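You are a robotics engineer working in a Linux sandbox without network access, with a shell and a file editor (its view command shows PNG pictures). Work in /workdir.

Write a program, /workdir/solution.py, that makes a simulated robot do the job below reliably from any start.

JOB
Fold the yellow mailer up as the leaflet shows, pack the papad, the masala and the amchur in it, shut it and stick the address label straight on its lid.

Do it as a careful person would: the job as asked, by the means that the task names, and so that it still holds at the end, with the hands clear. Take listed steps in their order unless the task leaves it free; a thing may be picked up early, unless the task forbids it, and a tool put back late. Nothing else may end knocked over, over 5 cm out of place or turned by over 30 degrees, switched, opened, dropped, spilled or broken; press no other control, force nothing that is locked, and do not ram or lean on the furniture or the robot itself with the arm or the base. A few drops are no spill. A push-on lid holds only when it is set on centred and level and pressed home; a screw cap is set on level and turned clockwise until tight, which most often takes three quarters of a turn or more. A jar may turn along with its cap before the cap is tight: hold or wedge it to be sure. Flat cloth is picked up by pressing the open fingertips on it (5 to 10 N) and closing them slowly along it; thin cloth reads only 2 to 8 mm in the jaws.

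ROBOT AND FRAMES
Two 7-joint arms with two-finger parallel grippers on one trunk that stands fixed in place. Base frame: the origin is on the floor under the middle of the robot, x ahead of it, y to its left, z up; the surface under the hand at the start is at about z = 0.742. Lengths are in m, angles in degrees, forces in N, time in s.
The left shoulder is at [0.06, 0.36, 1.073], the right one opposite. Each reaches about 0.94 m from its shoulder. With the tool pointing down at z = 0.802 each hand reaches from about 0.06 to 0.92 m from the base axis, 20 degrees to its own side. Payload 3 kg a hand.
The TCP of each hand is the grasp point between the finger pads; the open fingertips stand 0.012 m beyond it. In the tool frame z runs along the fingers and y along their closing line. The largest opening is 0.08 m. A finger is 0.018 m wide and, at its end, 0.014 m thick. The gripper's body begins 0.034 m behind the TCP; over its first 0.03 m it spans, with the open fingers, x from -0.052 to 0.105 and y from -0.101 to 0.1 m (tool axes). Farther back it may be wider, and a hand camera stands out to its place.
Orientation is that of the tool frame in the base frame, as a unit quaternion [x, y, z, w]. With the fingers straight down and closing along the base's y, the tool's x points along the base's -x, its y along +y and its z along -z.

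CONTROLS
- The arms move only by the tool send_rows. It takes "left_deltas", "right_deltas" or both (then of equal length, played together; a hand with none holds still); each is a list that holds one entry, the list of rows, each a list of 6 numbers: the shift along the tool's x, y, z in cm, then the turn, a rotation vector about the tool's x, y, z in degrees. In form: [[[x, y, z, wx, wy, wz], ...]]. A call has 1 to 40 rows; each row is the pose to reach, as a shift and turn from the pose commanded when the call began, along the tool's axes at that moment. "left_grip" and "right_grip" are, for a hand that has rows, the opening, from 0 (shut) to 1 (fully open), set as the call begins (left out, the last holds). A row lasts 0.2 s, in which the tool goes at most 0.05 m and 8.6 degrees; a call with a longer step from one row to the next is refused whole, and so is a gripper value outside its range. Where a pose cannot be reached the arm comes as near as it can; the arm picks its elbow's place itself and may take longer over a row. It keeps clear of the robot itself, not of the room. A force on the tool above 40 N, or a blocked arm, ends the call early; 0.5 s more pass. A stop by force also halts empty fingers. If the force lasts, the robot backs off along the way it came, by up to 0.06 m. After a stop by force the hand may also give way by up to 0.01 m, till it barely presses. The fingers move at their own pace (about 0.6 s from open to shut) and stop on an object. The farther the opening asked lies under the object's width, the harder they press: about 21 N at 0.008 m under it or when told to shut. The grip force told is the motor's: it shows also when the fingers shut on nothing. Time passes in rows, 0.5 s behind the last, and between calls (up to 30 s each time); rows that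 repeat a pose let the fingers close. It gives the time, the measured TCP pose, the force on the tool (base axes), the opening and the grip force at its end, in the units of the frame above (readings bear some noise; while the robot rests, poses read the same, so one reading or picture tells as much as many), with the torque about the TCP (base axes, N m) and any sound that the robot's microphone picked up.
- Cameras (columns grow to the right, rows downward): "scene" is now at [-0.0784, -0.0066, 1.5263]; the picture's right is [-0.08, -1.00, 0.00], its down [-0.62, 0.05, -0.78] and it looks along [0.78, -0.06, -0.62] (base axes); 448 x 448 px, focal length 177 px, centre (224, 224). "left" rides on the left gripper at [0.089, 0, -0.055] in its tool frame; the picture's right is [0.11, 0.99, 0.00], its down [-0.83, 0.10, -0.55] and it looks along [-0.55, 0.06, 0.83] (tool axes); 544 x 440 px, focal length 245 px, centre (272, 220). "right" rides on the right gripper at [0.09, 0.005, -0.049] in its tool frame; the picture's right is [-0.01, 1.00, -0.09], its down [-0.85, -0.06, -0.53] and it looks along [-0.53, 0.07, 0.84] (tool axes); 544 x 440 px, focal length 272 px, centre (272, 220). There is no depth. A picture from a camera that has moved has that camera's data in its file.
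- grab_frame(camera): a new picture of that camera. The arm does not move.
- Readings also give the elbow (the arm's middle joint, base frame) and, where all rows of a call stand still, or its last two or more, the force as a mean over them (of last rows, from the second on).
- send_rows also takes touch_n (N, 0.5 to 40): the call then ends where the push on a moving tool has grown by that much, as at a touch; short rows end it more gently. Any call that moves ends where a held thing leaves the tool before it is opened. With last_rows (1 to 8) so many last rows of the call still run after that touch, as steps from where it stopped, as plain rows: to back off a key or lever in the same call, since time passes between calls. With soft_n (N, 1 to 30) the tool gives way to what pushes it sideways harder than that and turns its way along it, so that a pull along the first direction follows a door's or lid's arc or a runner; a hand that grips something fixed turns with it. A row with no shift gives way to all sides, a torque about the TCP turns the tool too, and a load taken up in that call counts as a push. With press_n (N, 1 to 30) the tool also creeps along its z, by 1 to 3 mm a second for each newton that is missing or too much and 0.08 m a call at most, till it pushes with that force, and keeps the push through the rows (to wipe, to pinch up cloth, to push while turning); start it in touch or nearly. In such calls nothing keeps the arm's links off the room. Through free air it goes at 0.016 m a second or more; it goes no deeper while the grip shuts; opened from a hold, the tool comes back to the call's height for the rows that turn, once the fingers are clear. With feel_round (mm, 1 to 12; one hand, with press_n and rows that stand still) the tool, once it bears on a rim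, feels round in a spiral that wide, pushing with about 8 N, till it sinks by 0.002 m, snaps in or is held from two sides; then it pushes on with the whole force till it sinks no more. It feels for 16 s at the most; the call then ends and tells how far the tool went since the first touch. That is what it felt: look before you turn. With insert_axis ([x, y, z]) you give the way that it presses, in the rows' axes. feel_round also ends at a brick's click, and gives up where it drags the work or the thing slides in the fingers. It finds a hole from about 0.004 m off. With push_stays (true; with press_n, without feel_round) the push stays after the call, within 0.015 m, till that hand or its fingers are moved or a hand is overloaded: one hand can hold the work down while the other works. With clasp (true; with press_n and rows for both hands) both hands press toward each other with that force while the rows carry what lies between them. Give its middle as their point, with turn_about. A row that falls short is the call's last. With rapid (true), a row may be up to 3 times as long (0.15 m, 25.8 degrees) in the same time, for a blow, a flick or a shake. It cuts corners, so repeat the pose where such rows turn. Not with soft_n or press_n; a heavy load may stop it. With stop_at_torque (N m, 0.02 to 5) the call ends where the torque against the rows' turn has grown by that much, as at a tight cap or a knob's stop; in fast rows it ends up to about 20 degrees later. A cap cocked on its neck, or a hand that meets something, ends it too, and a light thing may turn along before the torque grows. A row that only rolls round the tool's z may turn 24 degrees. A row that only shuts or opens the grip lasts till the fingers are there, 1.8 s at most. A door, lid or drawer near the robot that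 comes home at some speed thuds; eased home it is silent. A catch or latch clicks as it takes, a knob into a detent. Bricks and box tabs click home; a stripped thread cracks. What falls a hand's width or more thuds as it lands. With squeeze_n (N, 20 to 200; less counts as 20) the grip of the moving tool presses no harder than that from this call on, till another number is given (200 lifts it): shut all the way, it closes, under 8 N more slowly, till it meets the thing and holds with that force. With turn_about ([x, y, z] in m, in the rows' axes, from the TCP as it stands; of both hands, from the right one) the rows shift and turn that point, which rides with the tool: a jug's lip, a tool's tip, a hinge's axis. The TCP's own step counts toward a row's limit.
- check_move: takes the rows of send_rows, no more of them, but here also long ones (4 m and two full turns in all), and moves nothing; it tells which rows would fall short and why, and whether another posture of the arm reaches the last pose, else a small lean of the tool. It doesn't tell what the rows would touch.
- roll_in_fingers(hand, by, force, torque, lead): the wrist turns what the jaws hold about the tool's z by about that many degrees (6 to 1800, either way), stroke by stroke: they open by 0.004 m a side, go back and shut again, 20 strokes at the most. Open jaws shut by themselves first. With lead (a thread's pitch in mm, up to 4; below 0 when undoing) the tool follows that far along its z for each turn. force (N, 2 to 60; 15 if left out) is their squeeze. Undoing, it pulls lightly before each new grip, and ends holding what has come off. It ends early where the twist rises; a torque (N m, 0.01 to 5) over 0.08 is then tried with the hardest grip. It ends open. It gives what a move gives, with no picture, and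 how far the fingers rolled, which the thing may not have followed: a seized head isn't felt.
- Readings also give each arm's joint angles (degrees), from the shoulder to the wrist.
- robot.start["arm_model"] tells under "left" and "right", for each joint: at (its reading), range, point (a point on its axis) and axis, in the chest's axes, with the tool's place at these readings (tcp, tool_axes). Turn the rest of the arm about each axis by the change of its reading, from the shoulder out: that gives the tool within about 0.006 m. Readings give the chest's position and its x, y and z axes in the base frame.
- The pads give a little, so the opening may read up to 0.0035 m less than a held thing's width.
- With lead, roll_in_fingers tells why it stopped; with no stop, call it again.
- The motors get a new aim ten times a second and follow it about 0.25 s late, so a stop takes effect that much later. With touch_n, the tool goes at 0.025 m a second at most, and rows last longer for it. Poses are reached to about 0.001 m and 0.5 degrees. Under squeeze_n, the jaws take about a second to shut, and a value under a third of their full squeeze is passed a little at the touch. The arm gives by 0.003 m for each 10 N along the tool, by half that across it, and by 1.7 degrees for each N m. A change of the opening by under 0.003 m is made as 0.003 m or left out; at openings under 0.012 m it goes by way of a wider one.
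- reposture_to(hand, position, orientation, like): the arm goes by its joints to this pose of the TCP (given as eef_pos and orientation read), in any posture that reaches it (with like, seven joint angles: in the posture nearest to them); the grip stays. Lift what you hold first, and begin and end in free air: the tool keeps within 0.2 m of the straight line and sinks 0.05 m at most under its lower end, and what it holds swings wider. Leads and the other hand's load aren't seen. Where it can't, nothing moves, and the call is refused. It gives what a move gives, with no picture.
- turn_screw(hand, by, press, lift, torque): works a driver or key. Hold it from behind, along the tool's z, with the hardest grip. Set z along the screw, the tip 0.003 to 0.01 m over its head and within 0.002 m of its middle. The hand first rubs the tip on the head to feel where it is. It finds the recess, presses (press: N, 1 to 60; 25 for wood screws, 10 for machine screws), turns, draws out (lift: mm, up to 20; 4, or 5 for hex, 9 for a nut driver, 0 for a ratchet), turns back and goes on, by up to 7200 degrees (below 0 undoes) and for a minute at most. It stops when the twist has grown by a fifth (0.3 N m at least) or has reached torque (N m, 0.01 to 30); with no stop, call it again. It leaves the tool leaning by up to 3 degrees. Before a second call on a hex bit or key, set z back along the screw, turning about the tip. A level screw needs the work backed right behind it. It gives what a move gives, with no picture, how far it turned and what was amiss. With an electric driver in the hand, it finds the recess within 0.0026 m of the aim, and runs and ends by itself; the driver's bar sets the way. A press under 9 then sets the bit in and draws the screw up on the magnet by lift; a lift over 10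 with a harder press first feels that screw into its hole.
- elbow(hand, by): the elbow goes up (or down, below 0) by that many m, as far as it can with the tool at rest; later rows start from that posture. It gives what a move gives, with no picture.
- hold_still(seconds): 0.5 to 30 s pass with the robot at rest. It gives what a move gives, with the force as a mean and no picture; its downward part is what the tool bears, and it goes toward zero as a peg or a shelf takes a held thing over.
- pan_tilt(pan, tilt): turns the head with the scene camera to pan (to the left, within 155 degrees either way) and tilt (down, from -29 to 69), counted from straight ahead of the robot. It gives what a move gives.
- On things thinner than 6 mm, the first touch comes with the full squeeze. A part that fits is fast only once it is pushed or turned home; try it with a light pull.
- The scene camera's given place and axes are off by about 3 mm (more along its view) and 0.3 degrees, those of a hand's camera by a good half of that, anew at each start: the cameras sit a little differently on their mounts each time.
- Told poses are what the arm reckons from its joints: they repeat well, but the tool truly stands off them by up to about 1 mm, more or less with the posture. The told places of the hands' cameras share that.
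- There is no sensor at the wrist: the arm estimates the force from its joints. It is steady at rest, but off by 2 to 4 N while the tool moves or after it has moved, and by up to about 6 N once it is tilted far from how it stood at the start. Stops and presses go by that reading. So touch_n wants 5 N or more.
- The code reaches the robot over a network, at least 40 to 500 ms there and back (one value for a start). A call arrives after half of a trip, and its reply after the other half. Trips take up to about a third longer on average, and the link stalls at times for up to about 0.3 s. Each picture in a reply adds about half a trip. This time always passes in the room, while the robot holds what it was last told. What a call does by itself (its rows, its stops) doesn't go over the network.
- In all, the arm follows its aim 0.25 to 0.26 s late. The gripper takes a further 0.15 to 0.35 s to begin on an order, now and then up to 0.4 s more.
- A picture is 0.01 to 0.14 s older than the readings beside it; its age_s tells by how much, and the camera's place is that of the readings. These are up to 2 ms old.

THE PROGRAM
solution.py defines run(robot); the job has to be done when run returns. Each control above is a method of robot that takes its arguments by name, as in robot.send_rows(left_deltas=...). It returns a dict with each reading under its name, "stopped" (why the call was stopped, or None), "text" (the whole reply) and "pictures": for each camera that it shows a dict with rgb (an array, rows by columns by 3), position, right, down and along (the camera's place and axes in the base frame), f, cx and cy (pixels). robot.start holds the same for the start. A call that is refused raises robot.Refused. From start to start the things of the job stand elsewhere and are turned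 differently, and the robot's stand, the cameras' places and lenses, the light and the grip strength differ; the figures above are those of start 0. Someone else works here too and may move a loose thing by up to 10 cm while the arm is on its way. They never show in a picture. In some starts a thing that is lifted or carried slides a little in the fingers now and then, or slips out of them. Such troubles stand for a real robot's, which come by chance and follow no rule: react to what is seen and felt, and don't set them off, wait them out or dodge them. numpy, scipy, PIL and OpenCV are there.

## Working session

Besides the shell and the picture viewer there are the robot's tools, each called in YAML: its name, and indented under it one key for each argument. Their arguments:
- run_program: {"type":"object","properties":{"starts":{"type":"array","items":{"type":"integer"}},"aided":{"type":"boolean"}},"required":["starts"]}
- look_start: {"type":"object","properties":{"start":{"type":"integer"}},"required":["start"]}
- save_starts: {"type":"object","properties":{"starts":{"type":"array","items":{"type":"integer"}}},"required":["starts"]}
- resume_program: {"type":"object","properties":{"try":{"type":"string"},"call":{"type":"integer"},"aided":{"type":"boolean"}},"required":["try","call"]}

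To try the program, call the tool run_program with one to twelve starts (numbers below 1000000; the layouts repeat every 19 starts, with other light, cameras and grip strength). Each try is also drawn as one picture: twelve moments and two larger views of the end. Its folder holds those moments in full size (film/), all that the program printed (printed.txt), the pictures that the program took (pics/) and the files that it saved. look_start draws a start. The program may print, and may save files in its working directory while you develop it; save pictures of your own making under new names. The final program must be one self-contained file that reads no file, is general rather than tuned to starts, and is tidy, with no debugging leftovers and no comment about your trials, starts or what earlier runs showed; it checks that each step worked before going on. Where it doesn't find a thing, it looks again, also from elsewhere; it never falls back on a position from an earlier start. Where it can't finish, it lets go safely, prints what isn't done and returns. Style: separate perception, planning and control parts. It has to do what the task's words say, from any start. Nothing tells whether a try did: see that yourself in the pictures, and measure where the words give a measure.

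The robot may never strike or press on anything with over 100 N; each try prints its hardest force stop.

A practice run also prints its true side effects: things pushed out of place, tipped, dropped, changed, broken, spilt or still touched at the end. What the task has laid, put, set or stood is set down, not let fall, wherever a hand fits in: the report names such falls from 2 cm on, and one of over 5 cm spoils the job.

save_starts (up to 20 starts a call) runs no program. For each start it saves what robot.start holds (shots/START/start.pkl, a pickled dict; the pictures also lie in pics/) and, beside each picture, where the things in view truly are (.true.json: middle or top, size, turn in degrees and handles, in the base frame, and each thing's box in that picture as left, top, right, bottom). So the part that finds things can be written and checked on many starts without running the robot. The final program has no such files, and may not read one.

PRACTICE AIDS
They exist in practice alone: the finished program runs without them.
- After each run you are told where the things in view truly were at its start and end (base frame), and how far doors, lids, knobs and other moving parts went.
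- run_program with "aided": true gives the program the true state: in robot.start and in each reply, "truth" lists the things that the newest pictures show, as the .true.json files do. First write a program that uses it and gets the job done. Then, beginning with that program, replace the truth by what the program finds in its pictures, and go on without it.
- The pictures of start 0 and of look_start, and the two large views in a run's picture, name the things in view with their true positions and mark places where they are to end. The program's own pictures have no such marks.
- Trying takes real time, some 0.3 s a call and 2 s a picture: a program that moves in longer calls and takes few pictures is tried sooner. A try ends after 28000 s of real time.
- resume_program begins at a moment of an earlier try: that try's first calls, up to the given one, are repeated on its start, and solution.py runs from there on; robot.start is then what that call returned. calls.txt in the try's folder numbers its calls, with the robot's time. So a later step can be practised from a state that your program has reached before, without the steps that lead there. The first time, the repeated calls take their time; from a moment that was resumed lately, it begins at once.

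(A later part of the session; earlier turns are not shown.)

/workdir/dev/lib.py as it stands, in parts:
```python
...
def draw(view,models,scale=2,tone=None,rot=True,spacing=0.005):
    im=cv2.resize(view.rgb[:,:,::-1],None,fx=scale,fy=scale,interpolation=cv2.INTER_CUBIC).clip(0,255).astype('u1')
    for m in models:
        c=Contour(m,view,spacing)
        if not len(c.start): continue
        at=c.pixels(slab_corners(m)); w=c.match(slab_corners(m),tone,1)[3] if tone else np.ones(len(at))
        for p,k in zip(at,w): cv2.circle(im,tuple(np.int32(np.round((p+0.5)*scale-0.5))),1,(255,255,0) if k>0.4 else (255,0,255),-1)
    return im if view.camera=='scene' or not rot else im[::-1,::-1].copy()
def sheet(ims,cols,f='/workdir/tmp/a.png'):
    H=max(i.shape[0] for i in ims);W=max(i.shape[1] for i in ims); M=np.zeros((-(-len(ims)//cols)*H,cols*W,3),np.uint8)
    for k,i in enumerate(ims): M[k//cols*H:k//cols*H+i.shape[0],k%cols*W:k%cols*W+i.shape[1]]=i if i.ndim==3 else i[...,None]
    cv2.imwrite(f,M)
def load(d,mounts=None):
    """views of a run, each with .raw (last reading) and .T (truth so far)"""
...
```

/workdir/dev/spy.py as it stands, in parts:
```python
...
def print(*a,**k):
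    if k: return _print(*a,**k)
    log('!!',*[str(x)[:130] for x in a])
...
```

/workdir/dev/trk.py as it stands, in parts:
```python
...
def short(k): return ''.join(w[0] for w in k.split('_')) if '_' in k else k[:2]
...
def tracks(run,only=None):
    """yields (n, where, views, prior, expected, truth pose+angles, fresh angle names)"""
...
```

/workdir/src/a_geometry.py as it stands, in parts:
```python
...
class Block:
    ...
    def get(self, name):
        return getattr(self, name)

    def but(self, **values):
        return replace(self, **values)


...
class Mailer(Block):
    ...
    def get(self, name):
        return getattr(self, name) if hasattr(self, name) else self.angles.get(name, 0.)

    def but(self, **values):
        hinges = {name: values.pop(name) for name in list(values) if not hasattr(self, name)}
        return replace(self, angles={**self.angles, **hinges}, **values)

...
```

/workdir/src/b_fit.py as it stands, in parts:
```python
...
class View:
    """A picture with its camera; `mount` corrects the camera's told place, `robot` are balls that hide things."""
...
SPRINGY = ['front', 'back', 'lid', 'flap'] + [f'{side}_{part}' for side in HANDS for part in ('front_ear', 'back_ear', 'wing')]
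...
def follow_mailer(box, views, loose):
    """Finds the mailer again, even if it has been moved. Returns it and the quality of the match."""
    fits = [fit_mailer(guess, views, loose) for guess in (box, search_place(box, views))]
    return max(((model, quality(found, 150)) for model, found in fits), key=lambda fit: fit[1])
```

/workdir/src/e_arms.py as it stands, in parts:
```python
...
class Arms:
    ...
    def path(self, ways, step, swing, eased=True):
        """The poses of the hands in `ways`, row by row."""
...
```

```bash
cd /workdir && sed -n '/== 6/,$p' runs/091_start80/log.txt | cut -c1-160; cat runs/091_start80/printed.txt; N=$(grep '== 10' runs/091_start80/log.txt | sed 's/.*@\([0-9]*\).*/\1/'); python3 dev/calls.py 091_80 $N $((N+30)) lr | cut -c1-200; cat dev/lib.py; cat src/e_arms.py
```

```text
== 6 @181 t=386 fold_ear
[187] ready 0.2,0.2,-0.2 q0.79
[201] watch -0.3,0.1,-0.3 q0.77 rbe=81/79
== 7 @201 t=435 fold_ear
[205] ready -0.1,0.2,-0.3 q0.75
[222] watch -0.4,0.6,-0.1 q0.75 rfe=82/81
== 8 @222 t=481 fold_ear
[227] ready -0.9,0.7,-0.1 q0.74
[240] watch 0.3,0.8,0.3 q0.72 lbe=80/79
== 9 @240 t=528 fold_ear
[245] ready 0.2,0.5,0.3 q0.71
[258] watch -0.6,0.8,0.2 q0.69 lfe=81/78
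== 10 @258 t=572 roll_side
[262] ready -0.5,0.7,0.2 q0.74 lfe=81/76
[272] roll_side -0.2,0.9,0.3 q0.69 fr=85/100
  table -0.4
  edge 0.3
[281] STOP ['roll_side+16'] in row 4 (left hand): the held thing left the tool; the commanded p
[296] ## ['push+4', 'lock+16'] heard click
[304] watch -1.2,0.6,0.2 q0.72 lr=83/90 li=96/90
== 11 @304 t=659 END
L/2 96.5 W/2 54.6 H 64.5
259 ready+5 l:-230.1,-39.8,120.0 F-2,1,0 w79.9/0 r:229.2,-40.2,120.0 F-1,-0,0 w79.9/0 lfe=81 rfe=82
263 hold_wall+2 l:-230.0,-39.8,120.1 F-1,1,1 w79.9/0 r:102.2,-32.2,63.8 F-0,0,1 w79.9/0 b=79 f=81 rbe=81
264 bear+9 l:-230.0,-39.8,120.1 F-1,1,1 w79.9/0 r:102.4,-32.1,61.2 F-1,1,1 w79.9/0
265 bear+9 l:-230.1,-39.8,120.1 F-1,1,1 w79.9/0 r:102.4,-32.0,59.9 F-0,0,2 w79.9/0
266 bear+9 l:-230.1,-39.9,120.1 F-1,1,1 w79.9/0 r:102.2,-31.5,58.8 F-0,-1,6 w79.9/1
267 hold_wall+4 l:-230.0,-39.9,120.1 F-1,1,1 w79.9/0 r:102.5,-28.9,59.0 F-0,-2,6 w79.9/0 f=84
268 bear+9 l:-230.0,-39.9,120.2 F-1,1,1 w79.9/0 r:102.2,-28.5,57.7 F1,-2,14 w79.9/1
269 bear+9 l:-230.1,-40.0,120.2 F-1,1,1 w79.9/0 r:102.2,-28.4,57.0 F2,-2,18 w79.9/2
273 feel_table+2 l:-276.8,-22.4,0.1 F-2,-3,8 w51.8/0 r:102.3,-28.2,56.7 F1,-2,18 w79.9/1
274 feel_edge+4 l:-269.4,-22.3,0.5 F-6,-1,1 w51.6/0 r:102.4,-28.0,56.6 F1,-2,18 w79.9/1
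275 roll_side+15 l:-216.6,-22.1,43.3 F-3,-0,3 w51.8/0 r:102.6,-27.9,56.6 F1,-2,17 w79.9/1 li=57 lo=4 lt=17
276 roll_side+15 l:-157.1,-22.3,88.1 F-3,-0,2 w51.8/0 r:102.6,-28.0,56.5 F2,-2,17 w79.9/1 lbe=80 li=55 lo=50
277 roll_side+15 l:-84.2,-22.4,79.6 F-2,-0,3 w51.8/0 r:102.6,-28.0,56.5 F1,-2,17 w79.9/0 lbe=90 lfe=90 li=58 lo=90
278 roll_side+15 l:-79.6,-22.2,72.9 F-1,-1,3 w51.8/0 r:102.6,-28.1,56.5 F1,-2,17 w79.9/1 li=70 lt=20
279 roll_side+15 l:-77.5,-22.5,54.5 F-1,-0,3 w52.1/0 r:102.6,-28.1,56.4 F1,-2,17 w79.9/1 li=94
280 roll_side+15 l:-81.8,-22.4,30.9 F-0,0,1 w52.1/1 r:102.5,-28.0,56.4 F1,-2,17 w79.9/1 li=121 lo=89 lt=18
281 roll_side+16 l:-85.0,-22.3,33.4 F-1,0,2 w28.1/1 r:101.8,-28.3,57.5 F-2,-0,5 w79.9/1 li=129 lo=90 lt=20 STOP
282 press_again+4 l:-85.0,-22.3,33.4 F-1,1,2 w28.1/2 r:102.0,-27.2,55.9 F-0,-1,19 w79.9/0
283 roll_side+16 l:-85.0,-22.4,33.4 F-1,1,2 w28.1/1 r:101.9,-27.2,55.8 F-1,-1,19 w79.9/1
284 roll_side+18 l:-85.0,-22.4,33.3 F-1,1,2 w28.1/1 r:101.8,-21.8,55.9 F-0,-1,20 w79.9/1 f=89
285 push+4 l:-93.9,-22.4,31.7 F-3,-2,7 w8.9/31 r:102.0,-21.7,55.8 F-0,-0,20 w79.9/1 li=123 lt=55
286 push+4 l:-92.6,-22.5,30.2 F4,0,1 w13.5/2 r:101.9,-21.7,55.7 F-0,-0,20 w79.9/1 lt=50
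287 push+4 l:-96.7,-21.8,27.2 F9,0,6 w14.0/4 r:101.9,-21.7,55.7 F-1,0,19 w79.9/0 lt=56
288 push+4 l:-96.6,-21.7,23.2 F3,-4,27 w13.8/3 r:101.9,-21.8,55.7 F-1,1,19 w79.9/1 li=121 lt=58
import sys,glob,time; sys.path.insert(0,'/workdir/dev')
from data import *
for f in sorted(glob.glob('/workdir/src/[a-d]_*.py')): exec(compile(open(f).read(),f,'exec'))
def true_mailer(n):
    m=truth(n)['yellow mailer']; return Mailer(*m['centre'][:2],m['foot_top_z'][0],m['yaw'],*m['size'][:2],HS[n]/1000)
def diff(a,b): return ' '.join(f'{k[0]}{(getattr(a,k)-getattr(b,k))*1000:+.1f}' for k in ('x','y','z','length','width','height'))+f' yaw{wrap(a.yaw-b.yaw):+.1f}'
def draw(view,models,scale=2,tone=None,rot=True,spacing=0.005):
    im=cv2.resize(view.rgb[:,:,::-1],None,fx=scale,fy=scale,interpolation=cv2.INTER_CUBIC).clip(0,255).astype('u1')
    for m in models:
        c=Contour(m,view,spacing)
        if not len(c.start): continue
        at=c.pixels(slab_corners(m)); w=c.match(slab_corners(m),tone,1)[3] if tone else np.ones(len(at))
        for p,k in zip(at,w): cv2.circle(im,tuple(np.int32(np.round((p+0.5)*scale-0.5))),1,(255,255,0) if k>0.4 else (255,0,255),-1)
    return im if view.camera=='scene' or not rot else im[::-1,::-1].copy()
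def sheet(ims,cols,f='/workdir/tmp/a.png'):
    H=max(i.shape[0] for i in ims);W=max(i.shape[1] for i in ims); M=np.zeros((-(-len(ims)//cols)*H,cols*W,3),np.uint8)
    for k,i in enumerate(ims): M[k//cols*H:k//cols*H+i.shape[0],k%cols*W:k%cols*W+i.shape[1]]=i if i.ndim==3 else i[...,None]
    cv2.imwrite(f,M)
def load(d,mounts=None):
    """views of a run, each with .raw (last reading) and .T (truth so far)"""
    mounts={c:np.zeros(6) for c in ('left','right','scene')} if mounts is None else mounts
    fs=sorted([f for f in glob.glob(d+'/pics/*.png') if '/000_' not in f],key=lambda f:int(os.path.basename(f).split('_')[0])); out=[]; T={}
    for l in open(d+'/raw.jsonl'):
        r=json.loads(l); fresh={t['name'].replace('yellow mailer ',''):t for t in r.get('truth',[])}; T={**T,**fresh}
        if 'left_eef_pos' in r: last=r
        if r['call']=='grab_frame' and fs:
            f=fs.pop(0); c=f[:-4].split('_')[-1]
            poses={h:pose_of(np.array(last[h+'_eef_pos']),Rotation.from_quat(last[h+'_orientation']).as_matrix(),0) for h in HANDS}
            v=View(c,pic(f),mounts[c],np.vstack([hand_balls(poses[h],last[h+'_gripper_width']) for h in HANDS])); v.raw=last; v.T=T; v.fresh=fresh; v.where=r['where']; v.n=r['n']; v.poses=poses; out.append(v)
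    return out
def survey_dir(n): return glob.glob(f'/workdir/runs/06[123]_start{n}')[0]
def tblock(t): return Block(*t['centre'][:2],t['foot_top_z'][0],t['yaw'],*t['size'])
def surveyed(n):
    m,k=pickle.load(open('/workdir/tmp/cal.pkl','rb'))[n]; return Mailer(**m),load(survey_dir(n),k)


# ======================================================================================
# Control
# ======================================================================================

class Failed(Exception):
    """A step did not work."""


class GaveUp(Exception):
    """A step did not work however often it was tried."""


def gentle_shares(distance, angle, step, swing):
    """Shares of a straight move, one for each row, that start and end gently."""
    distance = max(distance, 1e-6)
    longest = min(step, swing * distance / max(angle, 1e-6))
    if distance <= min(0.012, longest) * (1 + 1e-6):
        return [1.]
    for count in range(2, 9999):
        row = np.arange(count)
        sizes = np.minimum(0.006 + 0.011 * np.minimum(row + 0.6, count - 1 - row), longest)
        if sizes.sum() >= distance * (1 - 1e-6):
            break
    return np.cumsum(sizes) / sizes.sum()


class Arms:
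    """Moves the hands through poses of the base frame, and reads the robot's senses."""

    def __init__(self, robot):
        self.robot = robot
        self.reply = robot.hold_still(seconds=0.5)
        self.aim = dict.fromkeys(HANDS, np.zeros(6))
        self.aim = {hand: self.pose(hand) for hand in HANDS}
        self.mounts = {camera: np.zeros(6) for camera in CAMERAS}
        self.models = {hand: ArmModel(robot.start['arm_model'][hand], self.reply['chest position']) for hand in HANDS}
        self.carrier = None         # the hand that carries something
        self.clicked = False        # whether a click has been heard since this was cleared
        self.moved = HANDS          # the hands that moved last

    def pose(self, hand):
        axes = Rotation.from_quat(self.reply[hand + '_orientation']).as_matrix()
        return pose_of(self.reply[hand + '_eef_pos'], axes, self.aim[hand][3])

    def joints(self, hand):
        return np.array(self.reply[hand + '_joint angles'])

    def force(self, hand):
        return np.array(self.reply[hand + '_force'])

    def opening(self, hand):
        return self.reply[hand + '_gripper_width']

    def squeeze(self, hand):
        return self.reply[hand + '_finger_force']

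    def look(self, camera):
        picture = self.robot.grab_frame(camera=camera)['pictures'][camera]
        balls = [hand_balls(self.pose(hand), self.opening(hand)) for hand in HANDS]
        balls += [self.models[hand].balls(self.joints(hand)) for hand in HANDS]
        return View(camera, picture, self.mounts[camera], np.vstack(balls))

    def wait(self, seconds):
        self.reply = self.robot.hold_still(seconds=seconds)

    def rows(self, hand, poses):
        start, axes = self.aim[hand][:3], tool_axes(self.aim[hand])
        return [np.r_[(pose[:3] - start) @ axes * 100,
                      Rotation.from_matrix(axes.T @ tool_axes(pose)).as_rotvec(degrees=True)].tolist() for pose in poses]

    def path(self, ways, step, swing, eased=True):
        """The poses of the hands in `ways`, row by row."""
        path = [np.array([self.aim[hand] for hand in ways])]
        ways = [[within_reach(hand, pose) for pose in np.atleast_2d(way)] for hand, way in ways.items()]
        for index in range(max(map(len, ways))):
            start = path[-1]
            change = np.array([way[min(index, len(way) - 1)] for way in ways]) - start
            angle = (np.abs(change[:, 3]) + np.linalg.norm(change[:, 4:], axis=1)).max()
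            shares = gentle_shares(np.linalg.norm(change[:, :3], axis=1).max(), angle, step, swing) if eased else [1.]
            path += [start + share * change for share in shares]
        return path[1:]

    def move(self, ways, opening=None, step=0.04, swing=8., hold=0, eased=True, **options):
        """Takes each hand in `ways` through its poses. Returns whether a touch that was asked for ended the move."""
        path = self.path(ways, step, swing, eased)
        path, restarts, self.moved = np.array(path + path[-1:] * hold), 0, list(ways)
        while len(path):
            turned = np.abs(path[:40] - [self.aim[hand] for hand in ways])[..., 3:].sum(-1).max(-1)
            count = np.cumprod(turned < 150).sum()
            order = dict(options)
            for index, hand in enumerate(ways):
                order[hand + '_deltas'] = [self.rows(hand, path[:count, index])]
                if opening is not None and hand != self.carrier:
                    order[hand + '_grip'] = float(np.clip(opening / JAWS, 0, 1))
            try:
                self.reply = self.robot.send_rows(**order)
            except self.robot.Refused as refusal:
                raise Failed(refusal) from None
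            self.aim.update(zip(ways, path[count - 1]))
            stopped, self.clicked = self.reply['stopped'], self.clicked or 'click' in self.reply.get('heard', '')
            short = [int(re.search(r'\d+', text).group()) for key, text in self.reply.items() if 'out of reach' in key]
            if not (stopped or short):
                path = path[count:]
                continue
            self.aim.update({hand: self.pose(hand) for hand in ways})
            if stopped and len(ways) == 1:
                self.press_again(OTHER[self.moved[0]], stopped)
            restarts += 1
            if not stopped:
                done = min(short) + restarts // 2
            elif 'held thing' in stopped and self.carrier:
                self.carrier = None
                raise Failed(stopped)
            elif 'held thing' in stopped:       # a panel has slid out from between the pads
                apart = np.abs(path[:count] - [self.aim[hand] for hand in ways]) @ np.repeat((1, 0.001), 3)
                done = apart.sum(1).argmin()
            elif 'touch_n' in options:
                return True
            else:
                raise Failed(stopped)
            if restarts > 8:
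                raise Failed(stopped or 'an arm does not reach')
            path = np.array(self.path(dict(zip(ways, path[done:].swapaxes(0, 1))), step, swing))
        return False

    def press_again(self, hand, stopped):
        """A stop also relaxes the hand that only held the work down. Unless it was the cause, it takes up its push again."""
        pressing, self.aim[hand] = self.aim[hand], self.pose(hand)
        if hand + ' hand' not in stopped and self.aim[hand][2] - pressing[2] > 0.002:
            self.go(hand, pressing, step=0.002)
            self.moved = [OTHER[hand]]

    def go(self, hand, way, opening=None, **options):
        return self.move({hand: way}, opening, **options)

    def reposture(self, hand, pose, joints, splits=2):
        """Takes an arm by its joints to a pose and posture; where the robot finds no way, in several parts."""
        if joints is None:
            raise Failed('an arm does not reach')
        try:
            self.reply = self.robot.reposture_to(hand=hand, position=pose[:3].tolist(), like=joints.tolist(),
                                                 orientation=Rotation.from_matrix(tool_axes(pose)).as_quat().tolist())
            self.aim[hand] = pose.copy()
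        except self.robot.Refused as refusal:
            if not splits:
                raise Failed(refusal) from None
            model, mean = self.models[hand], (self.joints(hand) + joints) / 2
            half = pose_of(raised((self.aim[hand] + pose) / 2, 0.04)[:3], model.place(mean)[2], pose[3])
            self.reposture(hand, half, model.reach(half, mean), splits - 1)
            self.reposture(hand, pose, joints, splits - 1)

    def usual_joints(self, hand, pose, out):
        """The joint angles for a pose with the wrist unwound and the elbow so far outward, or None."""
        near = np.array([20 - 400 * out, 25, 400 * out, 125, 0, 50, SIGN[hand] * (bearing(hand, pose) - pose[3])])
        return self.models[hand].reach(pose, near, -SIGN[hand] * out)

    def settle(self, hand, goal, out):
        """Takes, in free air, the posture from which the arm arrives at a pose with its elbow so far outward."""
        wanted = self.usual_joints(hand, goal, out)
        for pose in np.linspace(goal, self.aim[hand], 10):
            wanted = None if wanted is None else self.models[hand].reach(pose, wanted)
        if wanted is not None and np.abs(wanted - self.joints(hand)).max() > 6:
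            with contextlib.suppress(Failed):
                self.reposture(hand, self.aim[hand], wanted, 0)
```

```bash
cd /workdir && cat src/b_fit.py
```

```text
# ======================================================================================
# Perception
# ======================================================================================

MOUNT_SPREAD = np.array([0.002, 0.002, 0.003, 0.2, 0.2, 0.2])   # how far a camera may sit off its told place


class View:
    """A picture with its camera; `mount` corrects the camera's told place, `robot` are balls that hide things."""

    def __init__(self, camera, picture, mount=None, robot=None):
        self.camera = camera
        self.rgb = cv2.GaussianBlur(np.asarray(picture['rgb'], np.float32), (0, 0), 0.6)
        self.focal = picture['f']
        self.centre = np.array([picture['cx'], picture['cy']]) - 0.5
        self.told = np.array(picture['position']), np.array([picture[key] for key in ('right', 'down', 'along')])
        self.mount = np.zeros(6) if mount is None else mount
        self.robot = np.zeros((0, 4)) if robot is None else robot

    @property
    def eye(self):
        return self.told[0] + self.mount[:3] @ self.told[1]

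    def within(self, origin, axes):
        """The same view for points that are given in another frame."""
        view = copy.copy(self)
        view.told = (self.told[0] - origin) @ axes, self.told[1] @ axes
        view.robot = np.c_[(self.robot[:, :3] - origin) @ axes, self.robot[:, 3]]
        return view

    def pixels(self, points, nudge=0):
        mount = self.mount + nudge
        seen = ((points - self.told[0]) @ self.told[1].T - mount[:3]) @ turn(mount[3:])
        return self.centre + self.focal * seen[..., :2] / np.maximum(seen[..., 2:], 1e-3)

    def shows(self, points):
        """Which points lie in the picture and not behind the robot."""
        at = self.pixels(points)
        clear = np.all((at > 3) & (at < np.array(self.rgb.shape[1::-1]) - 4), -1)
        rays, far = unit(points - self.eye), np.linalg.norm(points - self.eye, axis=-1)
        for ball in self.robot:
            middle = ball[:3] - self.eye
            if np.linalg.norm(middle) > ball[3] + 0.02:
                along = rays @ middle
                clear &= (along < 0) | (along > far) | (middle @ middle - along ** 2 > ball[3] ** 2)
        return clear

    def sample(self, at):
        if not at.size:
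            return np.zeros(at.shape[:-1] + (3,))
        rows = np.clip(at, -9, 9999).astype(np.float32).reshape(-1, at.shape[-2], 2)
        colours = cv2.remap(self.rgb, rows, None, cv2.INTER_LINEAR, borderMode=cv2.BORDER_REPLICATE)
        return colours.reshape(at.shape[:-1] + (3,))

    def colours(self, points):
        return self.sample(self.pixels(points))


def plane_grid(low, high, cell):
    axes = [np.arange(a, b, cell) for a, b in zip(low, high)]
    return np.stack(np.meshgrid(*axes, indexing='ij'), -1)


def slab_corners(model):
    """The corners of all slabs: first those of one face, then those of the other."""
    slabs = model.slabs().values()
    return np.vstack([outline + side * half for side in (1, -1) for outline, half in slabs])


def first_hit(slabs, eye, points):
    """For each slab and point, where the ray from the eye meets the slab (1 is at the point)."""
    rays, hits = points - eye, []
    for outline, half in slabs:
        sides = rays @ np.cross(outline - eye, np.roll(outline, -1, 0) - eye).T
        reach = (outline[0] - eye) @ half / (rays @ half + 1e-15)
        hits.append(np.where((np.all(sides > 0, -1) | np.all(sides < 0, -1)) & (reach > 0), reach, np.inf))
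    return np.array(hits)


class Contour:
    """Points along the edges that one view shows of a model: its silhouette, and other edges that are no creases."""

    def __init__(self, model, view, spacing, only=None):
        self.view = view
        names, slabs = np.array(list(model.slabs())), list(model.slabs().values())
        sizes = [len(outline) for outline, _ in slabs]
        middle = np.vstack([outline for outline, _ in slabs])
        follower = np.concatenate([np.roll(np.arange(n), -1) + at - n for n, at in zip(sizes, np.cumsum(sizes))])
        counts = (np.linalg.norm(middle[follower] - middle, axis=1) / spacing).astype(int)
        start = np.repeat(np.arange(len(middle)), counts)
        end, slab = follower[start], np.repeat(np.arange(len(slabs)), sizes)[start]
        share = np.concatenate([(np.arange(n) + 0.5) / max(n, 1) for n in counts])[:, None]
        half = np.array([half for _, half in slabs])[slab]
        along = unit(middle[end] - middle[start])
        points = middle[start] + share * (middle[end] - middle[start])
        to_eye = unit(view.eye - points)
        cut = (cdist(points, points) + (slab[:, None] == slab)).min(1) > 0.55 * spacing
        facing = np.sum(unit(half) * to_eye, 1)
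        side = np.sign(facing)
        points = points + side[:, None] * half
        beyond = 0.004 * unit(np.cross(along, to_eye)) * side[:, None]
        hits = first_hit(slabs, view.eye, np.array([points + share * beyond for share in (-0.5, 0.3, 1)]))
        hits[slab, :, np.arange(len(slab))] = np.inf
        inside, outside = hits[:, 0].min(0), hits[:, 1:].min((0, 1))
        keep = view.shows(points) & (np.abs(facing) > 0.12) & (inside > 1) & (np.isinf(outside) | cut & (outside > 1))
        if only is not None:
            keep &= np.isin(names[slab], only)
        other_face = len(middle) * (side < 0)
        self.start, self.end = (start + other_face)[keep], (end + other_face)[keep]
        self.share, self.facing, self.names = share[keep], side[keep, None], names[slab][keep]
        self.points, self.beyond = points[keep], beyond[keep]

    def pixels(self, corners, nudge=0, further=0):
        return self.view.pixels(corners[self.start] + (self.share + further) * (corners[self.end] - corners[self.start]),
                                nudge)

    def match(self, corners, tone, reach):
        """Looks across each edge point for a drop in tone. Returns pixels, normals, offsets and weights."""
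        at = self.pixels(corners)
        along = unit(self.pixels(corners, further=0.01) - at)
        normal = np.c_[-along[:, 1], along[:, 0]] * self.facing
        steps = np.arange(-2.5 * reach - 2, 2.5 * reach + 2.01, 0.5)
        line = at[:, None] + steps[:, None] * normal[:, None]
        colours = np.mean([self.view.sample(line + k * along[:, None]) for k in (-1.2, 0, 1.2)], 0)
        drop, steps = np.maximum(tone(self.view, colours), 0), steps[2:-2]
        peak = np.zeros_like(drop, bool)
        peak[:, 1:-1] = (drop[:, 1:-1] > drop[:, :-2]) & (drop[:, 1:-1] >= drop[:, 2:])
        before, after = np.roll(drop, 1, 1), np.roll(drop, -1, 1)
        place = steps + 0.25 * peak * (after - before) / (2 * drop - before - after + 1e-9)
        votes = peak * drop ** 3 / (1 + drop ** 3) * np.sqrt(drop / (drop.max(1, keepdims=True) + 1e-9))
        votes = votes * np.exp(-0.5 * (place / reach) ** 2)
        return at, normal, (votes * place).sum(1) / (votes.sum(1) + 1e-9), votes.max(1)


def fit_edges(model, spreads, views, tone, reaches=(8, 5, 3, 2, 1.3, 1, 1), spacing=0.005, only=None, mounts=()):
    """Moves the values named in `spreads` till the model's edges lie on those in the views.

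    The mounts of the cameras named in `mounts` are corrected too, in place.
    Returns the model and, for each slab, how well each of its visible edge points was found (0 to 1).
    """
    names, spread = list(spreads), np.array(list(spreads.values()))
    moved = np.zeros(len(names) + 6 * len(mounts))
    for reach in reaches:
        corners = slab_corners(model)
        varied = [slab_corners(model.but(**{name: model.get(name) + 0.01 * spreads[name]})) for name in names]
        normal_matrix, pull, found = np.eye(len(moved)), -moved, {}
        for view in views:
            contour = Contour(model, view, spacing, only)
            if not len(contour.start):
                continue
            at, normal, offset, weight = contour.match(corners, tone, reach)
            changed = [contour.pixels(other) for other in varied]
            for camera in mounts:
                changed += [contour.pixels(corners, nudge * (camera == view.camera))
                            for nudge in np.diag(0.01 * MOUNT_SPREAD)]
            slope = np.sum((np.array(changed) - at) * normal, -1) / 0.01
            normal_matrix += slope * weight @ slope.T / (reach + 1) ** 2
            pull += slope * weight @ offset / (reach + 1) ** 2
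            for name in set(contour.names):
                found.setdefault(name, []).extend(weight[contour.names == name])
        step = np.linalg.solve(normal_matrix, pull)
        moved += step
        model = model.but(**{name: model.get(name) + by for name, by in zip(names, step[:len(names)] * spread)})
        for camera, by in zip(mounts, step[len(names):].reshape(-1, 6)):
            next(view for view in views if view.camera == camera).mount[:] += by * MOUNT_SPREAD
    return model, found


def quality(found, least=40):
    weights = sum(found.values(), [])
    return sum(weights) / max(len(weights), least)


def falls(values):
    return values[:, :-4] - values[:, 4:]


def brightness(rgb):
    return rgb[..., 1] + 15


def yellowness(rgb):
    return np.maximum(rgb[..., :2].min(-1) - rgb[..., 2], 0) + 30


def blank_edge(view, colours):
    tone = brightness(colours)
    return falls(tone) / (0.1 * tone.mean(1, keepdims=True))


def find_blank(view, guess, spreads):
    """Searches a view for the flat blank at any place and turn. Returns it and the quality of the match."""
    cell, half = 0.005, 64
    grid = plane_grid((0.0, -0.95), (1.3, 0.75), cell)
    points = lift(grid, guess.z + CARD)
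    slope = np.stack(np.gradient(cv2.GaussianBlur(np.log(brightness(view.colours(points))), (0, 0), 1)), -1)
    slope *= (view.shows(points) / (np.linalg.norm(slope, axis=-1) + 0.08))[..., None]
    slope = cv2.GaussianBlur(slope.astype(np.float32), (0, 0), 2)
    tries = []
    for yaw in range(0, 360, 6):
        shape = np.zeros((2 * half + 1,) * 2, np.float32)
        for outline, _ in guess.but(x=0, y=0, yaw=yaw).slabs().values():
            cv2.fillConvexPoly(shape, np.round(outline[:, 1::-1] / cell + half).astype(np.int32), 1)
        score = cv2.matchTemplate(slope, np.stack(np.gradient(shape), -1), cv2.TM_CCORR)
        row, column = np.unravel_index(score.argmax(), score.shape)
        tries.append((score.max(), *grid[row + half, column + half], wrap(yaw)))
    fits = [fit_edges(guess.but(x=x, y=y, yaw=yaw), spreads, [view], blank_edge)
            for _, x, y, yaw in sorted(tries)[-4:]]
    return max(((model, quality(found, 200)) for model, found in fits), key=lambda fit: fit[1])


SPRINGY = ['front', 'back', 'lid', 'flap'] + [f'{side}_{part}' for side in HANDS for part in ('front_ear', 'back_ear', 'wing')]


def card_edge(view, colours):
    tone = yellowness(colours)
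    return np.maximum(blank_edge(view, colours), falls(tone) / (0.2 * tone.mean(1, keepdims=True)))


def card_contrast(inner, outer):
    """Card is brighter than the table, and yellower than all else."""
    ratio = np.maximum((brightness(inner) + 20) / (brightness(outer) + 20), yellowness(inner) / yellowness(outer))
    return np.clip(np.log(ratio), -0.5, 0.5)


def search_place(box, views, reach=0.112, swing=36):
    """The place, within a distance and a turn of where the mailer was, at which its outline shows best."""
    shifts = lift(plane_grid((-reach, -reach), (reach + 1e-4,) * 2, 0.008).reshape(-1, 1, 2), 0)
    turns, scores = np.arange(-swing, swing + 1, 4), 0
    for view in views:
        contour = Contour(box, view, 0.012)
        pairs = contour.points + np.array([-2, 2])[:, None, None, None] * contour.beyond - box.origin
        scores += np.array([card_contrast(*view.colours(pairs @ rz(angle).T + box.origin + shifts)).sum(-1) for angle in turns])
    angle, shift = np.unravel_index(scores.argmax(), scores.shape)
    return box.but(x=box.x + shifts[shift, 0, 0], y=box.y + shifts[shift, 0, 1], yaw=box.yaw + turns[angle])


def any_edge(view, colours):
    return np.linalg.norm(falls(colours), axis=-1) / (0.06 * np.linalg.norm(colours.mean(1, keepdims=True), axis=-1) + 3)


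def panel_quality(box, views, name):
    """How well the edges show of a panel and of all that hangs on it."""
    corners, panels = slab_corners(box), box.carried_by(name)
    weights = np.concatenate([Contour(box, view, 0.005, panels).match(corners, any_edge, 1.5)[3] for view in views])
    return (weights.sum() + 4) / (len(weights) + 10)


def fit_mailer(box, views, loose=()):
    """Fits the mailer's place and hinges. Those named in `loose` are searched for if they are not where they should be."""
    spreads = dict(x=0.005, y=0.005, yaw=3, **dict.fromkeys(SPRINGY, 4))
    box, found = fit_edges(box, spreads, views, card_edge, (5, 3, 2, 1.3, 1))

    def clearness(model):
        return min(panel_quality(model, views, name) for name in loose)

    if loose and clearness(box) < 0.58:
        turned = (box.but(**dict(zip(loose, angles))) for angles in itertools.product(range(0, 111, 6), repeat=len(loose)))
        return max((fit_mailer(model, views) for model in sorted(turned, key=clearness)[-4:]), key=lambda fit: clearness(fit[0]))
    return box, found


def find_side(box, views, side):
    """The mailer as it is given, or with a side panel unrolled as far as shows best."""
    hinges, models = box.carried_by(side + '_outer'), [box]
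    for outer, curl in ((0, 0), (0, 25), (0, 50), (25, 55), (50, 55), (50, 75), (50, 95), (50, 115)):
        guess = box.but(**dict(zip(hinges, (outer, curl / 3, 2 * curl / 3))))
        models.append(fit_edges(guess, dict.fromkeys(hinges[::2], 7), views, card_edge, (8, 5, 3, 2, 1), only=hinges)[0])
    return max(models, key=lambda model: panel_quality(model, views, hinges[0]))


def lid_is_shut(box, views):
    """Whether the top of the box is one plain face, with no edge or gap across it."""
    half = np.array([box.length / 2 - 0.018, box.width / 2 - 0.008])
    points, roughness = box.to_base(lift(plane_grid(-half, half, 0.002), box.height + 0.002)), []
    for view in views:
        colours = cv2.GaussianBlur(view.colours(points), (0, 0), 1)
        slope = np.linalg.norm(np.gradient(colours, axis=(0, 1)), axis=(0, -1)) / (np.linalg.norm(colours, axis=-1) + 1)
        roughness.append(np.percentile(slope * view.shows(points), 97))
    return np.median(roughness) < 0.08


def find_open_lid(box, views):
    """The mailer with its lid at the angle at which the tuck flap shows best."""
    turned = [box.but(lid=angle) for angle in range(0, 73, 3)]
    return fit_mailer(max(turned, key=lambda model: panel_quality(model, views, 'flap')), views)[0]


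def follow_mailer(box, views, loose):
    """Finds the mailer again, even if it has been moved. Returns it and the quality of the match."""
    fits = [fit_mailer(guess, views, loose) for guess in (box, search_place(box, views))]
    return max(((model, quality(found, 150)) for model, found in fits), key=lambda fit: fit[1])
```

```bash
cd /workdir && cat > tmp/r80.py <<'E'
exec(open('/workdir/dev/trk.py').read())
T=list(tracks('091_80'))
fs=sorted([f for f in glob.glob('runs/090_start80/pics/*.png') if '/000_' not in f],key=lambda f:int(os.path.basename(f).split('_')[0]))
calls=[int(l.split()[0]) for l in open('runs/090_start80/calls.txt') if 'grab' in l]; P=dict(zip(calls,fs))
by={t[0]:t for t in T}
def views(n,like): return [View(v.camera,pic(P[n-2+i]),v.mount,v.robot) for i,v in enumerate(by[like][2])]
if __name__=='__main__':
    box=by[258][3]; ims=[]
    for n,like,e in ((257,258,by[258][4]),(262,262,{}),(272,272,{}),(294,258,{}),(299,262,{}),(312,258,{}),(316,262,{})):
        V=views(n,like); box,q=follow_mailer(box.but(**e),V,e)
        print(n,f'{box.x:.4f} {box.y:.4f} {box.yaw:.1f} q{q:.2f}',{short(k):round(box.get(k)) for k in SPRINGY})
        if n in(272,294): ims+=[draw(v,[box],1.5,card_edge) for v in V[:2]]
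    sheet(ims,2)
E
rm -f tmp/a.png; OMP_NUM_THREADS=1 python3 tmp/r80.py
```

```text
257 0.5735 0.1010 -70.6 q0.68 {'fr': 91, 'ba': 82, 'li': 3, 'fl': -1, 'lfe': 78, 'lbe': 76, 'lw': 0, 'rfe': 80, 'rbe': 78, 'rw': 0}
262 0.5737 0.1011 -70.7 q0.74 {'fr': 95, 'ba': 82, 'li': 3, 'fl': 0, 'lfe': 77, 'lbe': 78, 'lw': 0, 'rfe': 80, 'rbe': 79, 'rw': 0}
272 0.5736 0.1012 -70.7 q0.69 {'fr': 100, 'ba': 82, 'li': 3, 'fl': 0, 'lfe': 76, 'lbe': 79, 'lw': 0, 'rfe': 78, 'rbe': 80, 'rw': 0}
294 0.5710 0.0956 -72.8 q0.65 {'fr': 98, 'ba': 81, 'li': 3, 'fl': 0, 'lfe': 74, 'lbe': 77, 'lw': 0, 'rfe': 78, 'rbe': 79, 'rw': 0}
299 0.5713 0.0958 -72.8 q0.74 {'fr': 103, 'ba': 81, 'li': 3, 'fl': 0, 'lfe': 73, 'lbe': 78, 'lw': 0, 'rfe': 78, 'rbe': 79, 'rw': 0}
312 0.5710 0.0956 -72.8 q0.64 {'fr': 100, 'ba': 80, 'li': 3, 'fl': 0, 'lfe': 72, 'lbe': 76, 'lw': 0, 'rfe': 78, 'rbe': 77, 'rw': 0}
316 0.5712 0.0959 -72.8 q0.75 {'fr': 102, 'ba': 80, 'li': 4, 'fl': 0, 'lfe': 70, 'lbe': 78, 'lw': 0, 'rfe': 78, 'rbe': 79, 'rw': 0}
```

View /workdir/tmp/a.png

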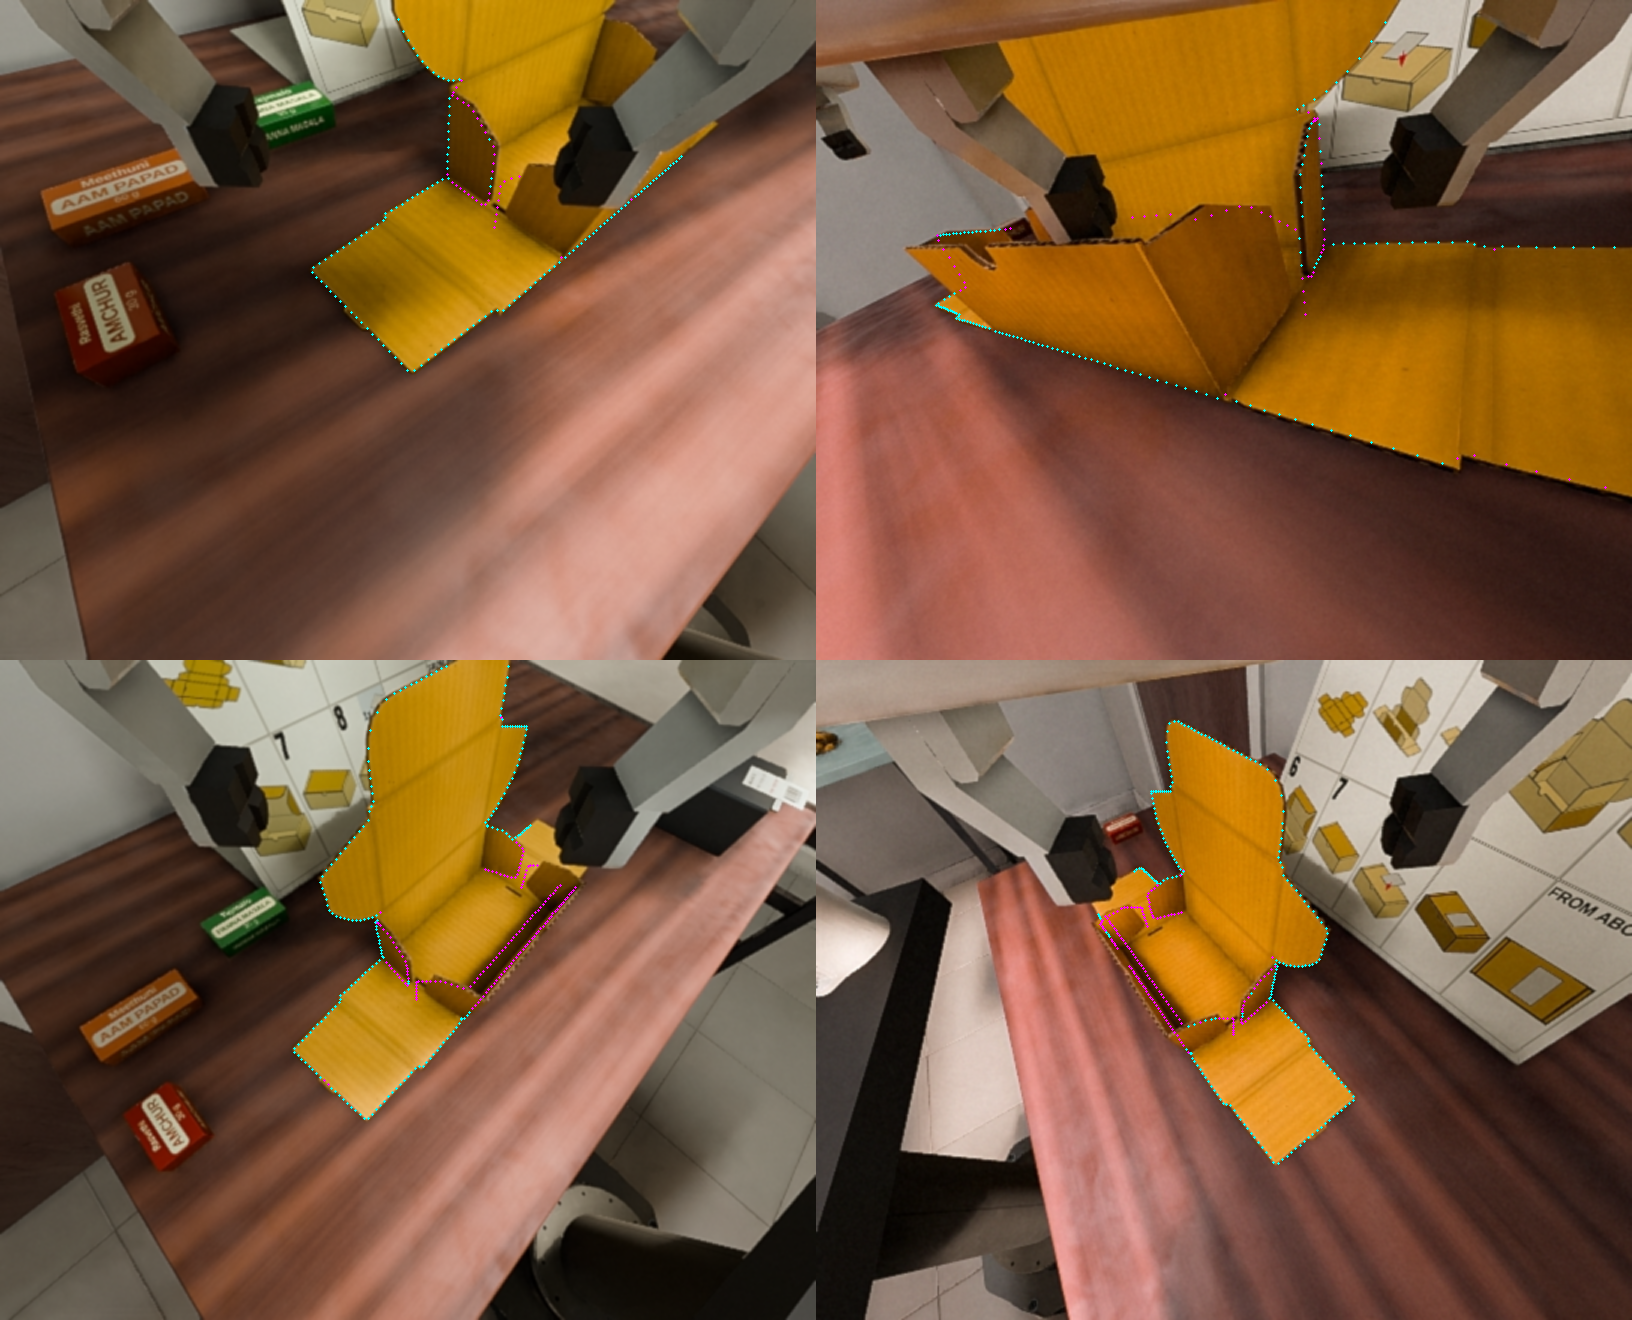

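```bash
cd /workdir && cat > tmp/fr1.py <<'E'
import glob,json,pickle,collections,numpy as np,os
S=collections.defaultdict(list)
for d in sorted(glob.glob('runs/08[28]_*')+glob.glob('runs/07[5-8]_*')+glob.glob('runs/091_*')):
    if not os.path.exists(d+'/tracks.pkl'): continue
    R=[json.loads(l) for l in open(d+'/raw.jsonl')]; f=open(d+'/tracks.pkl','rb')
    while 1:
        try: n0,n1,prior,e,box,mounts=pickle.load(f)
        except EOFError: break
        if n0>=len(R): continue
        T={t['name'].replace('yellow mailer ',''):t for r in R[max(n0-1,0):n1] for t in r.get('truth',[])}
        a=box.get('angles',box)
        w='/'.join(w.split('+')[0].replace('fold_','') for w in R[n0]['where'] if not w.startswith('track'))
        for k,kk in (('front','front wall'),('back','back wall')):
            if kk in T and T[kk]['now']>40: S[k,w,(a.get('left_outer',0)>80)+0+(a.get('right_outer',0)>80)].append((T[kk]['now'],a.get(k,0)))
for k,v in sorted(S.items()):
    v=np.array(v); e=v[:,1]-v[:,0]
    print(k,len(v),'true',np.percentile(v[:,0],[0,10,50,90,100]).round(),'err',np.percentile(e,[0,10,50,90,100]).round())
E
python3 tmp/fr1.py; grep -n "get('front')\|get(wall)\|'front'" src/*.py | cut -c1-170; sed -n 300,395p src/f_job.py
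```

```text
('back', 'back', 0) 26 true [40. 40. 41. 41. 42.] err [-0. -0.  0.  2.  2.]
('back', 'flap', 2) 30 true [89. 90. 90. 90. 90.] err [-4.  1.  2.  3.  3.]
('back', 'lay_label', 2) 18 true [91. 91. 91. 91. 91.] err [-1. -1.  0.  1.  1.]
('back', 'pack', 2) 15 true [89. 89. 89. 89. 89.] err [-1. -1.  0.  1.  1.]
('back', 'ready/take_label', 2) 18 true [91. 91. 91. 91. 91.] err [0. 0. 1. 1. 2.]
('back', 'roll_side', 0) 30 true [79. 80. 81. 81. 82.] err [-0. -0.  1.  1.  2.]
('back', 'roll_side', 1) 29 true [88. 88. 88. 88. 88.] err [-1. -1.  0.  1.  1.]
('back', 'watch/folded', 2) 1 true [90. 90. 90. 90. 90.] err [1. 1. 1. 1. 1.]
('back', 'watch/labelled/labelled', 2) 14 true [91. 91. 91. 91. 91.] err [-1. -0. -0. -0.  1.]
('back', 'watch/reopen/tuck', 2) 1 true [90. 90. 90. 90. 90.] err [1. 1. 1. 1. 1.]
('back', 'watch/shut', 2) 22 true [91. 91. 91. 91. 91.] err [-1. -1. -1. -0. -0.]
('back', 'watch/turn_box', 2) 3 true [91. 91. 91. 91. 91.] err [-0. -0. -0. -0. -0.]
('back', 'wing', 2) 56 true [89. 89. 89. 90. 90.] err [-1. -0.  0.  2.  3.]
('front', 'back', 0) 42 true [83. 83. 84. 84. 84.] err [-3. -1.  0.  3. 12.]
('front', 'flap', 2) 30 true [91. 91. 91. 91. 91.] err [-1. -1.  1.  3.  5.]
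('front', 'front', 0) 30 true [84. 85. 87. 88. 88.] err [-2. -1. -0.  1.  1.]
('front', 'lay_label', 2) 18 true [89. 89. 89. 89. 89.] err [-2. -1.  0.  2.  3.]
('front', 'pack', 2) 84 true [89. 89. 90. 91. 91.] err [-1. -0.  0.  1.  2.]
('front', 'ready/back', 0) 7 true [84. 84. 84. 84. 84.] err [-2. -1. -0.  0.  0.]
('front', 'ready/flap', 2) 14 true [91. 91. 91. 91. 91.] err [-0. -0.  1.  2.  3.]
('front', 'ready/pack', 2) 27 true [89. 90. 90. 90. 91.] err [-1. -1.  0.  2.  2.]
('front', 'ready/take_label', 2) 18 true [89. 89. 89. 89. 89.] err [-2. -1.  0.  2.  3.]
('front', 'ready/tuck', 2) 15 true [90. 91. 91. 91. 91.] err [-1. -1.  0.  2.  3.]
('front', 'ready/wing', 2) 24 true [89. 90. 91. 91. 91.] err [-1. -0.  1.  2.  3.]
('front', 'roll_side', 0) 30 true [80. 83. 84. 85. 88.] err [-0. -0.  0.  1. 15.]
('front', 'roll_side', 1) 29 true [89. 89. 90. 91. 91.] err [-1. -0.  0.  1.  2.]
('front', 'watch/folded', 0) 28 true [83. 83. 84. 84. 84.] err [-2. -2. -0. 10. 11.]
('front', 'watch/folded', 2) 3 true [91. 91. 91. 91. 91.] err [0. 1. 3. 3. 3.]
('front', 'watch/labelled/labelled', 2) 14 true [89. 89. 89. 89. 89.] err [-1. -1.  0.  2.  3.]
('front', 'watch/packed', 2) 6 true [90. 90. 91. 91. 91.] err [-2. -1.  2.  4.  4.]
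('front', 'watch/reopen/tuck', 2) 6 true [91. 91. 91. 91. 91.] err [-0.  0.  2.  3.  4.]
('front', 'watch/shut', 2) 38 true [89. 89. 90. 91. 91.] err [-0.  0.  1.  3.  5.]
('front', 'watch/turn_box', 2) 3 true [89. 89. 89. 89. 89.] err [-1. -1. -0.  0.  0.]
('front', 'wing', 2) 56 true [90. 90. 91. 91. 91.] err [-2. -1.  0.  2.  4.]
src/a_geometry.py:234:            'front': ('floor', (0, -b), (0, -1), band(e, 0.0004 - v1, -b)),
src/a_geometry.py:248:            add('front_ear', 'front', e, ear_shape, -1)
src/b_fit.py:214:SPRINGY = ['front', 'back', 'lid', 'flap'] + [f'{side}_{part}' for side in HANDS for part in ('front_ear', 'back_ear', 'wing')]
src/d_1folds.py:68:    s, v = SIGN[hand], -box.width / 2 - min(box.height * cs(box.get('front'))[0] + 0.002, 0.007)
src/d_1folds.py:114:    out, up = cs(np.interp(angle, (-12, 15), (np.clip(box.get(wall) - 2, 74, 87), 87)))
src/d_1folds.py:246:              for wall in ('front', 'back') for angle, out in ((-12, 0.045), (66, 0.07))))]
src/f_job.py:172:        box = self.watch(0.06 * ('front' in hinges), **hinges)
src/f_job.py:334:        if box.get('front') < 6:
src/f_job.py:339:            if box.get('front') < 3:
src/f_job.py:341:        self.hold_floor(0.012 - box.length / 2, 0.01 if box.get('front') < 20 else 0.08)
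src/f_job.py:645:        for hand, wall in itertools.product(HANDS[::-1], ('back', 'front')):
            self.arms.move({hand: way[1:] for hand, way in ways.items()}, step=0.02, swing=6, eased=False)
        reached = sum(np.linalg.norm((way - self.arms.aim[hand])[:, :2], axis=1) for hand, way in ways.items()).argmin()
        self.arms.move({hand: raised(self.arms.aim[hand], 0.09) for hand in HANDS})
        return reached

    def drag(self):
        """Slides the mailer to its station with both hands."""
        for _ in range(7):
            box, station = self.watch(), self.station
            slack = 1.5 if stands(box) else 1
            if np.linalg.norm(box.origin[:2] - station[:2]) < 0.01 * slack and abs(wrap(box.yaw - station[2])) < 3.5 * slack:
                return
            way = np.vstack([(box.x, box.y, box.yaw), plan_drag(box, station, self.room, self.cartons)])
            way = way[np.abs(way[:, 2] - box.yaw) < 70][:41]
            x, y, yaw = way[self.slide(partial(drag_poses, box, way))]
            self.box = box.but(x=x, y=y, yaw=wrap(box.yaw + 0.85 * (yaw - box.yaw)))
            self.robot.pan_tilt(pan=math.degrees(math.atan2(y, x)), tilt=50)
        raise Failed('the mailer does not slide into place')

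    # ---- Folding

    def pry(self, hand, pose_at, radius, bite, top):
        """Lifts a flat panel by friction on its edge, so far that it stays a little off the table."""
        z = self.feel_table(hand, pose_at(0, radius + 0.007))
        radius -= self.feel_edge(hand, lambda distance: pose_at(0, radius - distance, z))
        scale = 0.055 / radius
        self.go(hand, [pose_at(angle, radius - bite, z)
                       for angle in (2 * scale, 6 * scale, *np.arange(12 * scale, top, 7 * scale), top)])
        self.go(hand, [pose_at(angle, radius - bite * angle / top, z) for angle in (top - 8, top - 16, top - 24)]
                + [pose_at(top - 24, radius + 0.02, z)])

    def fold_front(self):
        box = self.ready(right=0.2)
        self.go('right', at(box, (0.1, -0.2, 0.1), 90), JAWS)
        if box.get('front') < 6:
            self.hold_floor(-0.035)
            self.pry('right', *front_pry(box), bite=0.0038, top=35)
            self.nudge('left', z=0.018)
            box = self.track(front=12)
            if box.get('front') < 3:
                raise Failed('the front wall did not lift')
        self.hold_floor(0.012 - box.length / 2, 0.01 if box.get('front') < 20 else 0.08)
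        self.go('right', nudged(box, front_pose(box, 5), v=-0.008), step=0.01)
        self.go('right', [front_pose(box, angle) for angle in range(5, 91, 5)])
        self.box = box.but(front=86)
        box = self.track()
        self.go('right', [front_pose(box, angle) for angle in range(95, 146, 5)])
        self.arms.wait(11)
        self.go('right', [front_pose(box, angle) for angle in range(140, 49, -10)])
        self.nudge('right', 0.06, 0, 0.09)
        self.nudge('left', v=0.01, z=0.085)

    def fold_back(self):
        """First so far that the lid's weight cannot tip the mailer; then, held from the side, all the way."""
        box = self.ready()
        self.go('left', at(box, (-0.2, 0.15, 0.1), -71), 0)
        if box.get('back') < 36:
            self.press('right', floor_hold(box, 'right', box.length / 2 - 0.035))
            box = self.track(back=4)        # unless it is held down, a half creased blank rocks onto its lid
            if box.get('back') < 4:
                self.pry('left', *back_pry(box), bite=0.003, top=38)
            way = [back_pose(box, angle) for angle in range(2, 87, 4) if angle > box.get('back') - 8]
            self.go('left', [nudged(box, way[0], v=0.02, z=0.035), nudged(box, way[0], v=0.008)] + way)
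            self.arms.wait(9)
            self.go('left', [back_pose(box, angle) for angle in range(80, 31, -8)])
            self.go('right', [raised(self.arms.aim['right'], 0.02), at(box, (0.19, -0.005, 0.03)), at(box, (0.19, 0, 0.08), 90)])
            box = self.track(back=42)
            if box.get('back') < 22:
                raise Failed('the back wall did not rise')
        self.press('right', panel_hold(box, 'right', 90, 10), 0.068, 16)
        self.go('left', [back_pose(box, angle) for angle in range(30, 151, 4)])
        self.arms.wait(11)
        self.go('left', [back_pose(box, angle) for angle in range(146, 57, -8)])
        self.nudge('left', -0.1, 0.01)
        self.nudge('right', z=0.09)
        self.go('left', raised(standby_pose(box, 'left'), 0.04))

    def swing_ear(self, hand, wall):
        box, s = self.box, SIGN[hand]
        first = ear_pose(box, hand, wall, -12)
        beside = nudged(box, first, u=s * 0.045, z=0.025)
        self.go(hand, [beside, first], JAWS)
        self.go(hand, [ear_pose(box, hand, wall, angle) for angle in (*np.linspace(-5, 61, 10), *range(70, 141, 10))])
        self.arms.wait(8)
        self.go(hand, [ear_pose(box, hand, wall, angle) for angle in range(126, 65, -12)])
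        self.go(hand, [nudged(box, self.arms.aim[hand], u=s * 0.07, z=0.01), beside])

    def fold_ear(self, hand, wall):
        box = self.ready(left=0. if hand == 'left' else ELBOW_OUT)
        if hand == 'left':
            self.press('right', panel_hold(box, 'right'), 0.064, 25, 0.07)
            self.swing_ear(hand, wall)
            self.nudge('right', z=0.1)
        elif wall == 'back':
            pose = crease_hold(box, 'left')
            way = [nudged(box, pose, v=-0.012, z=0.085), nudged(box, pose, v=-0.008, z=0.012)]
```

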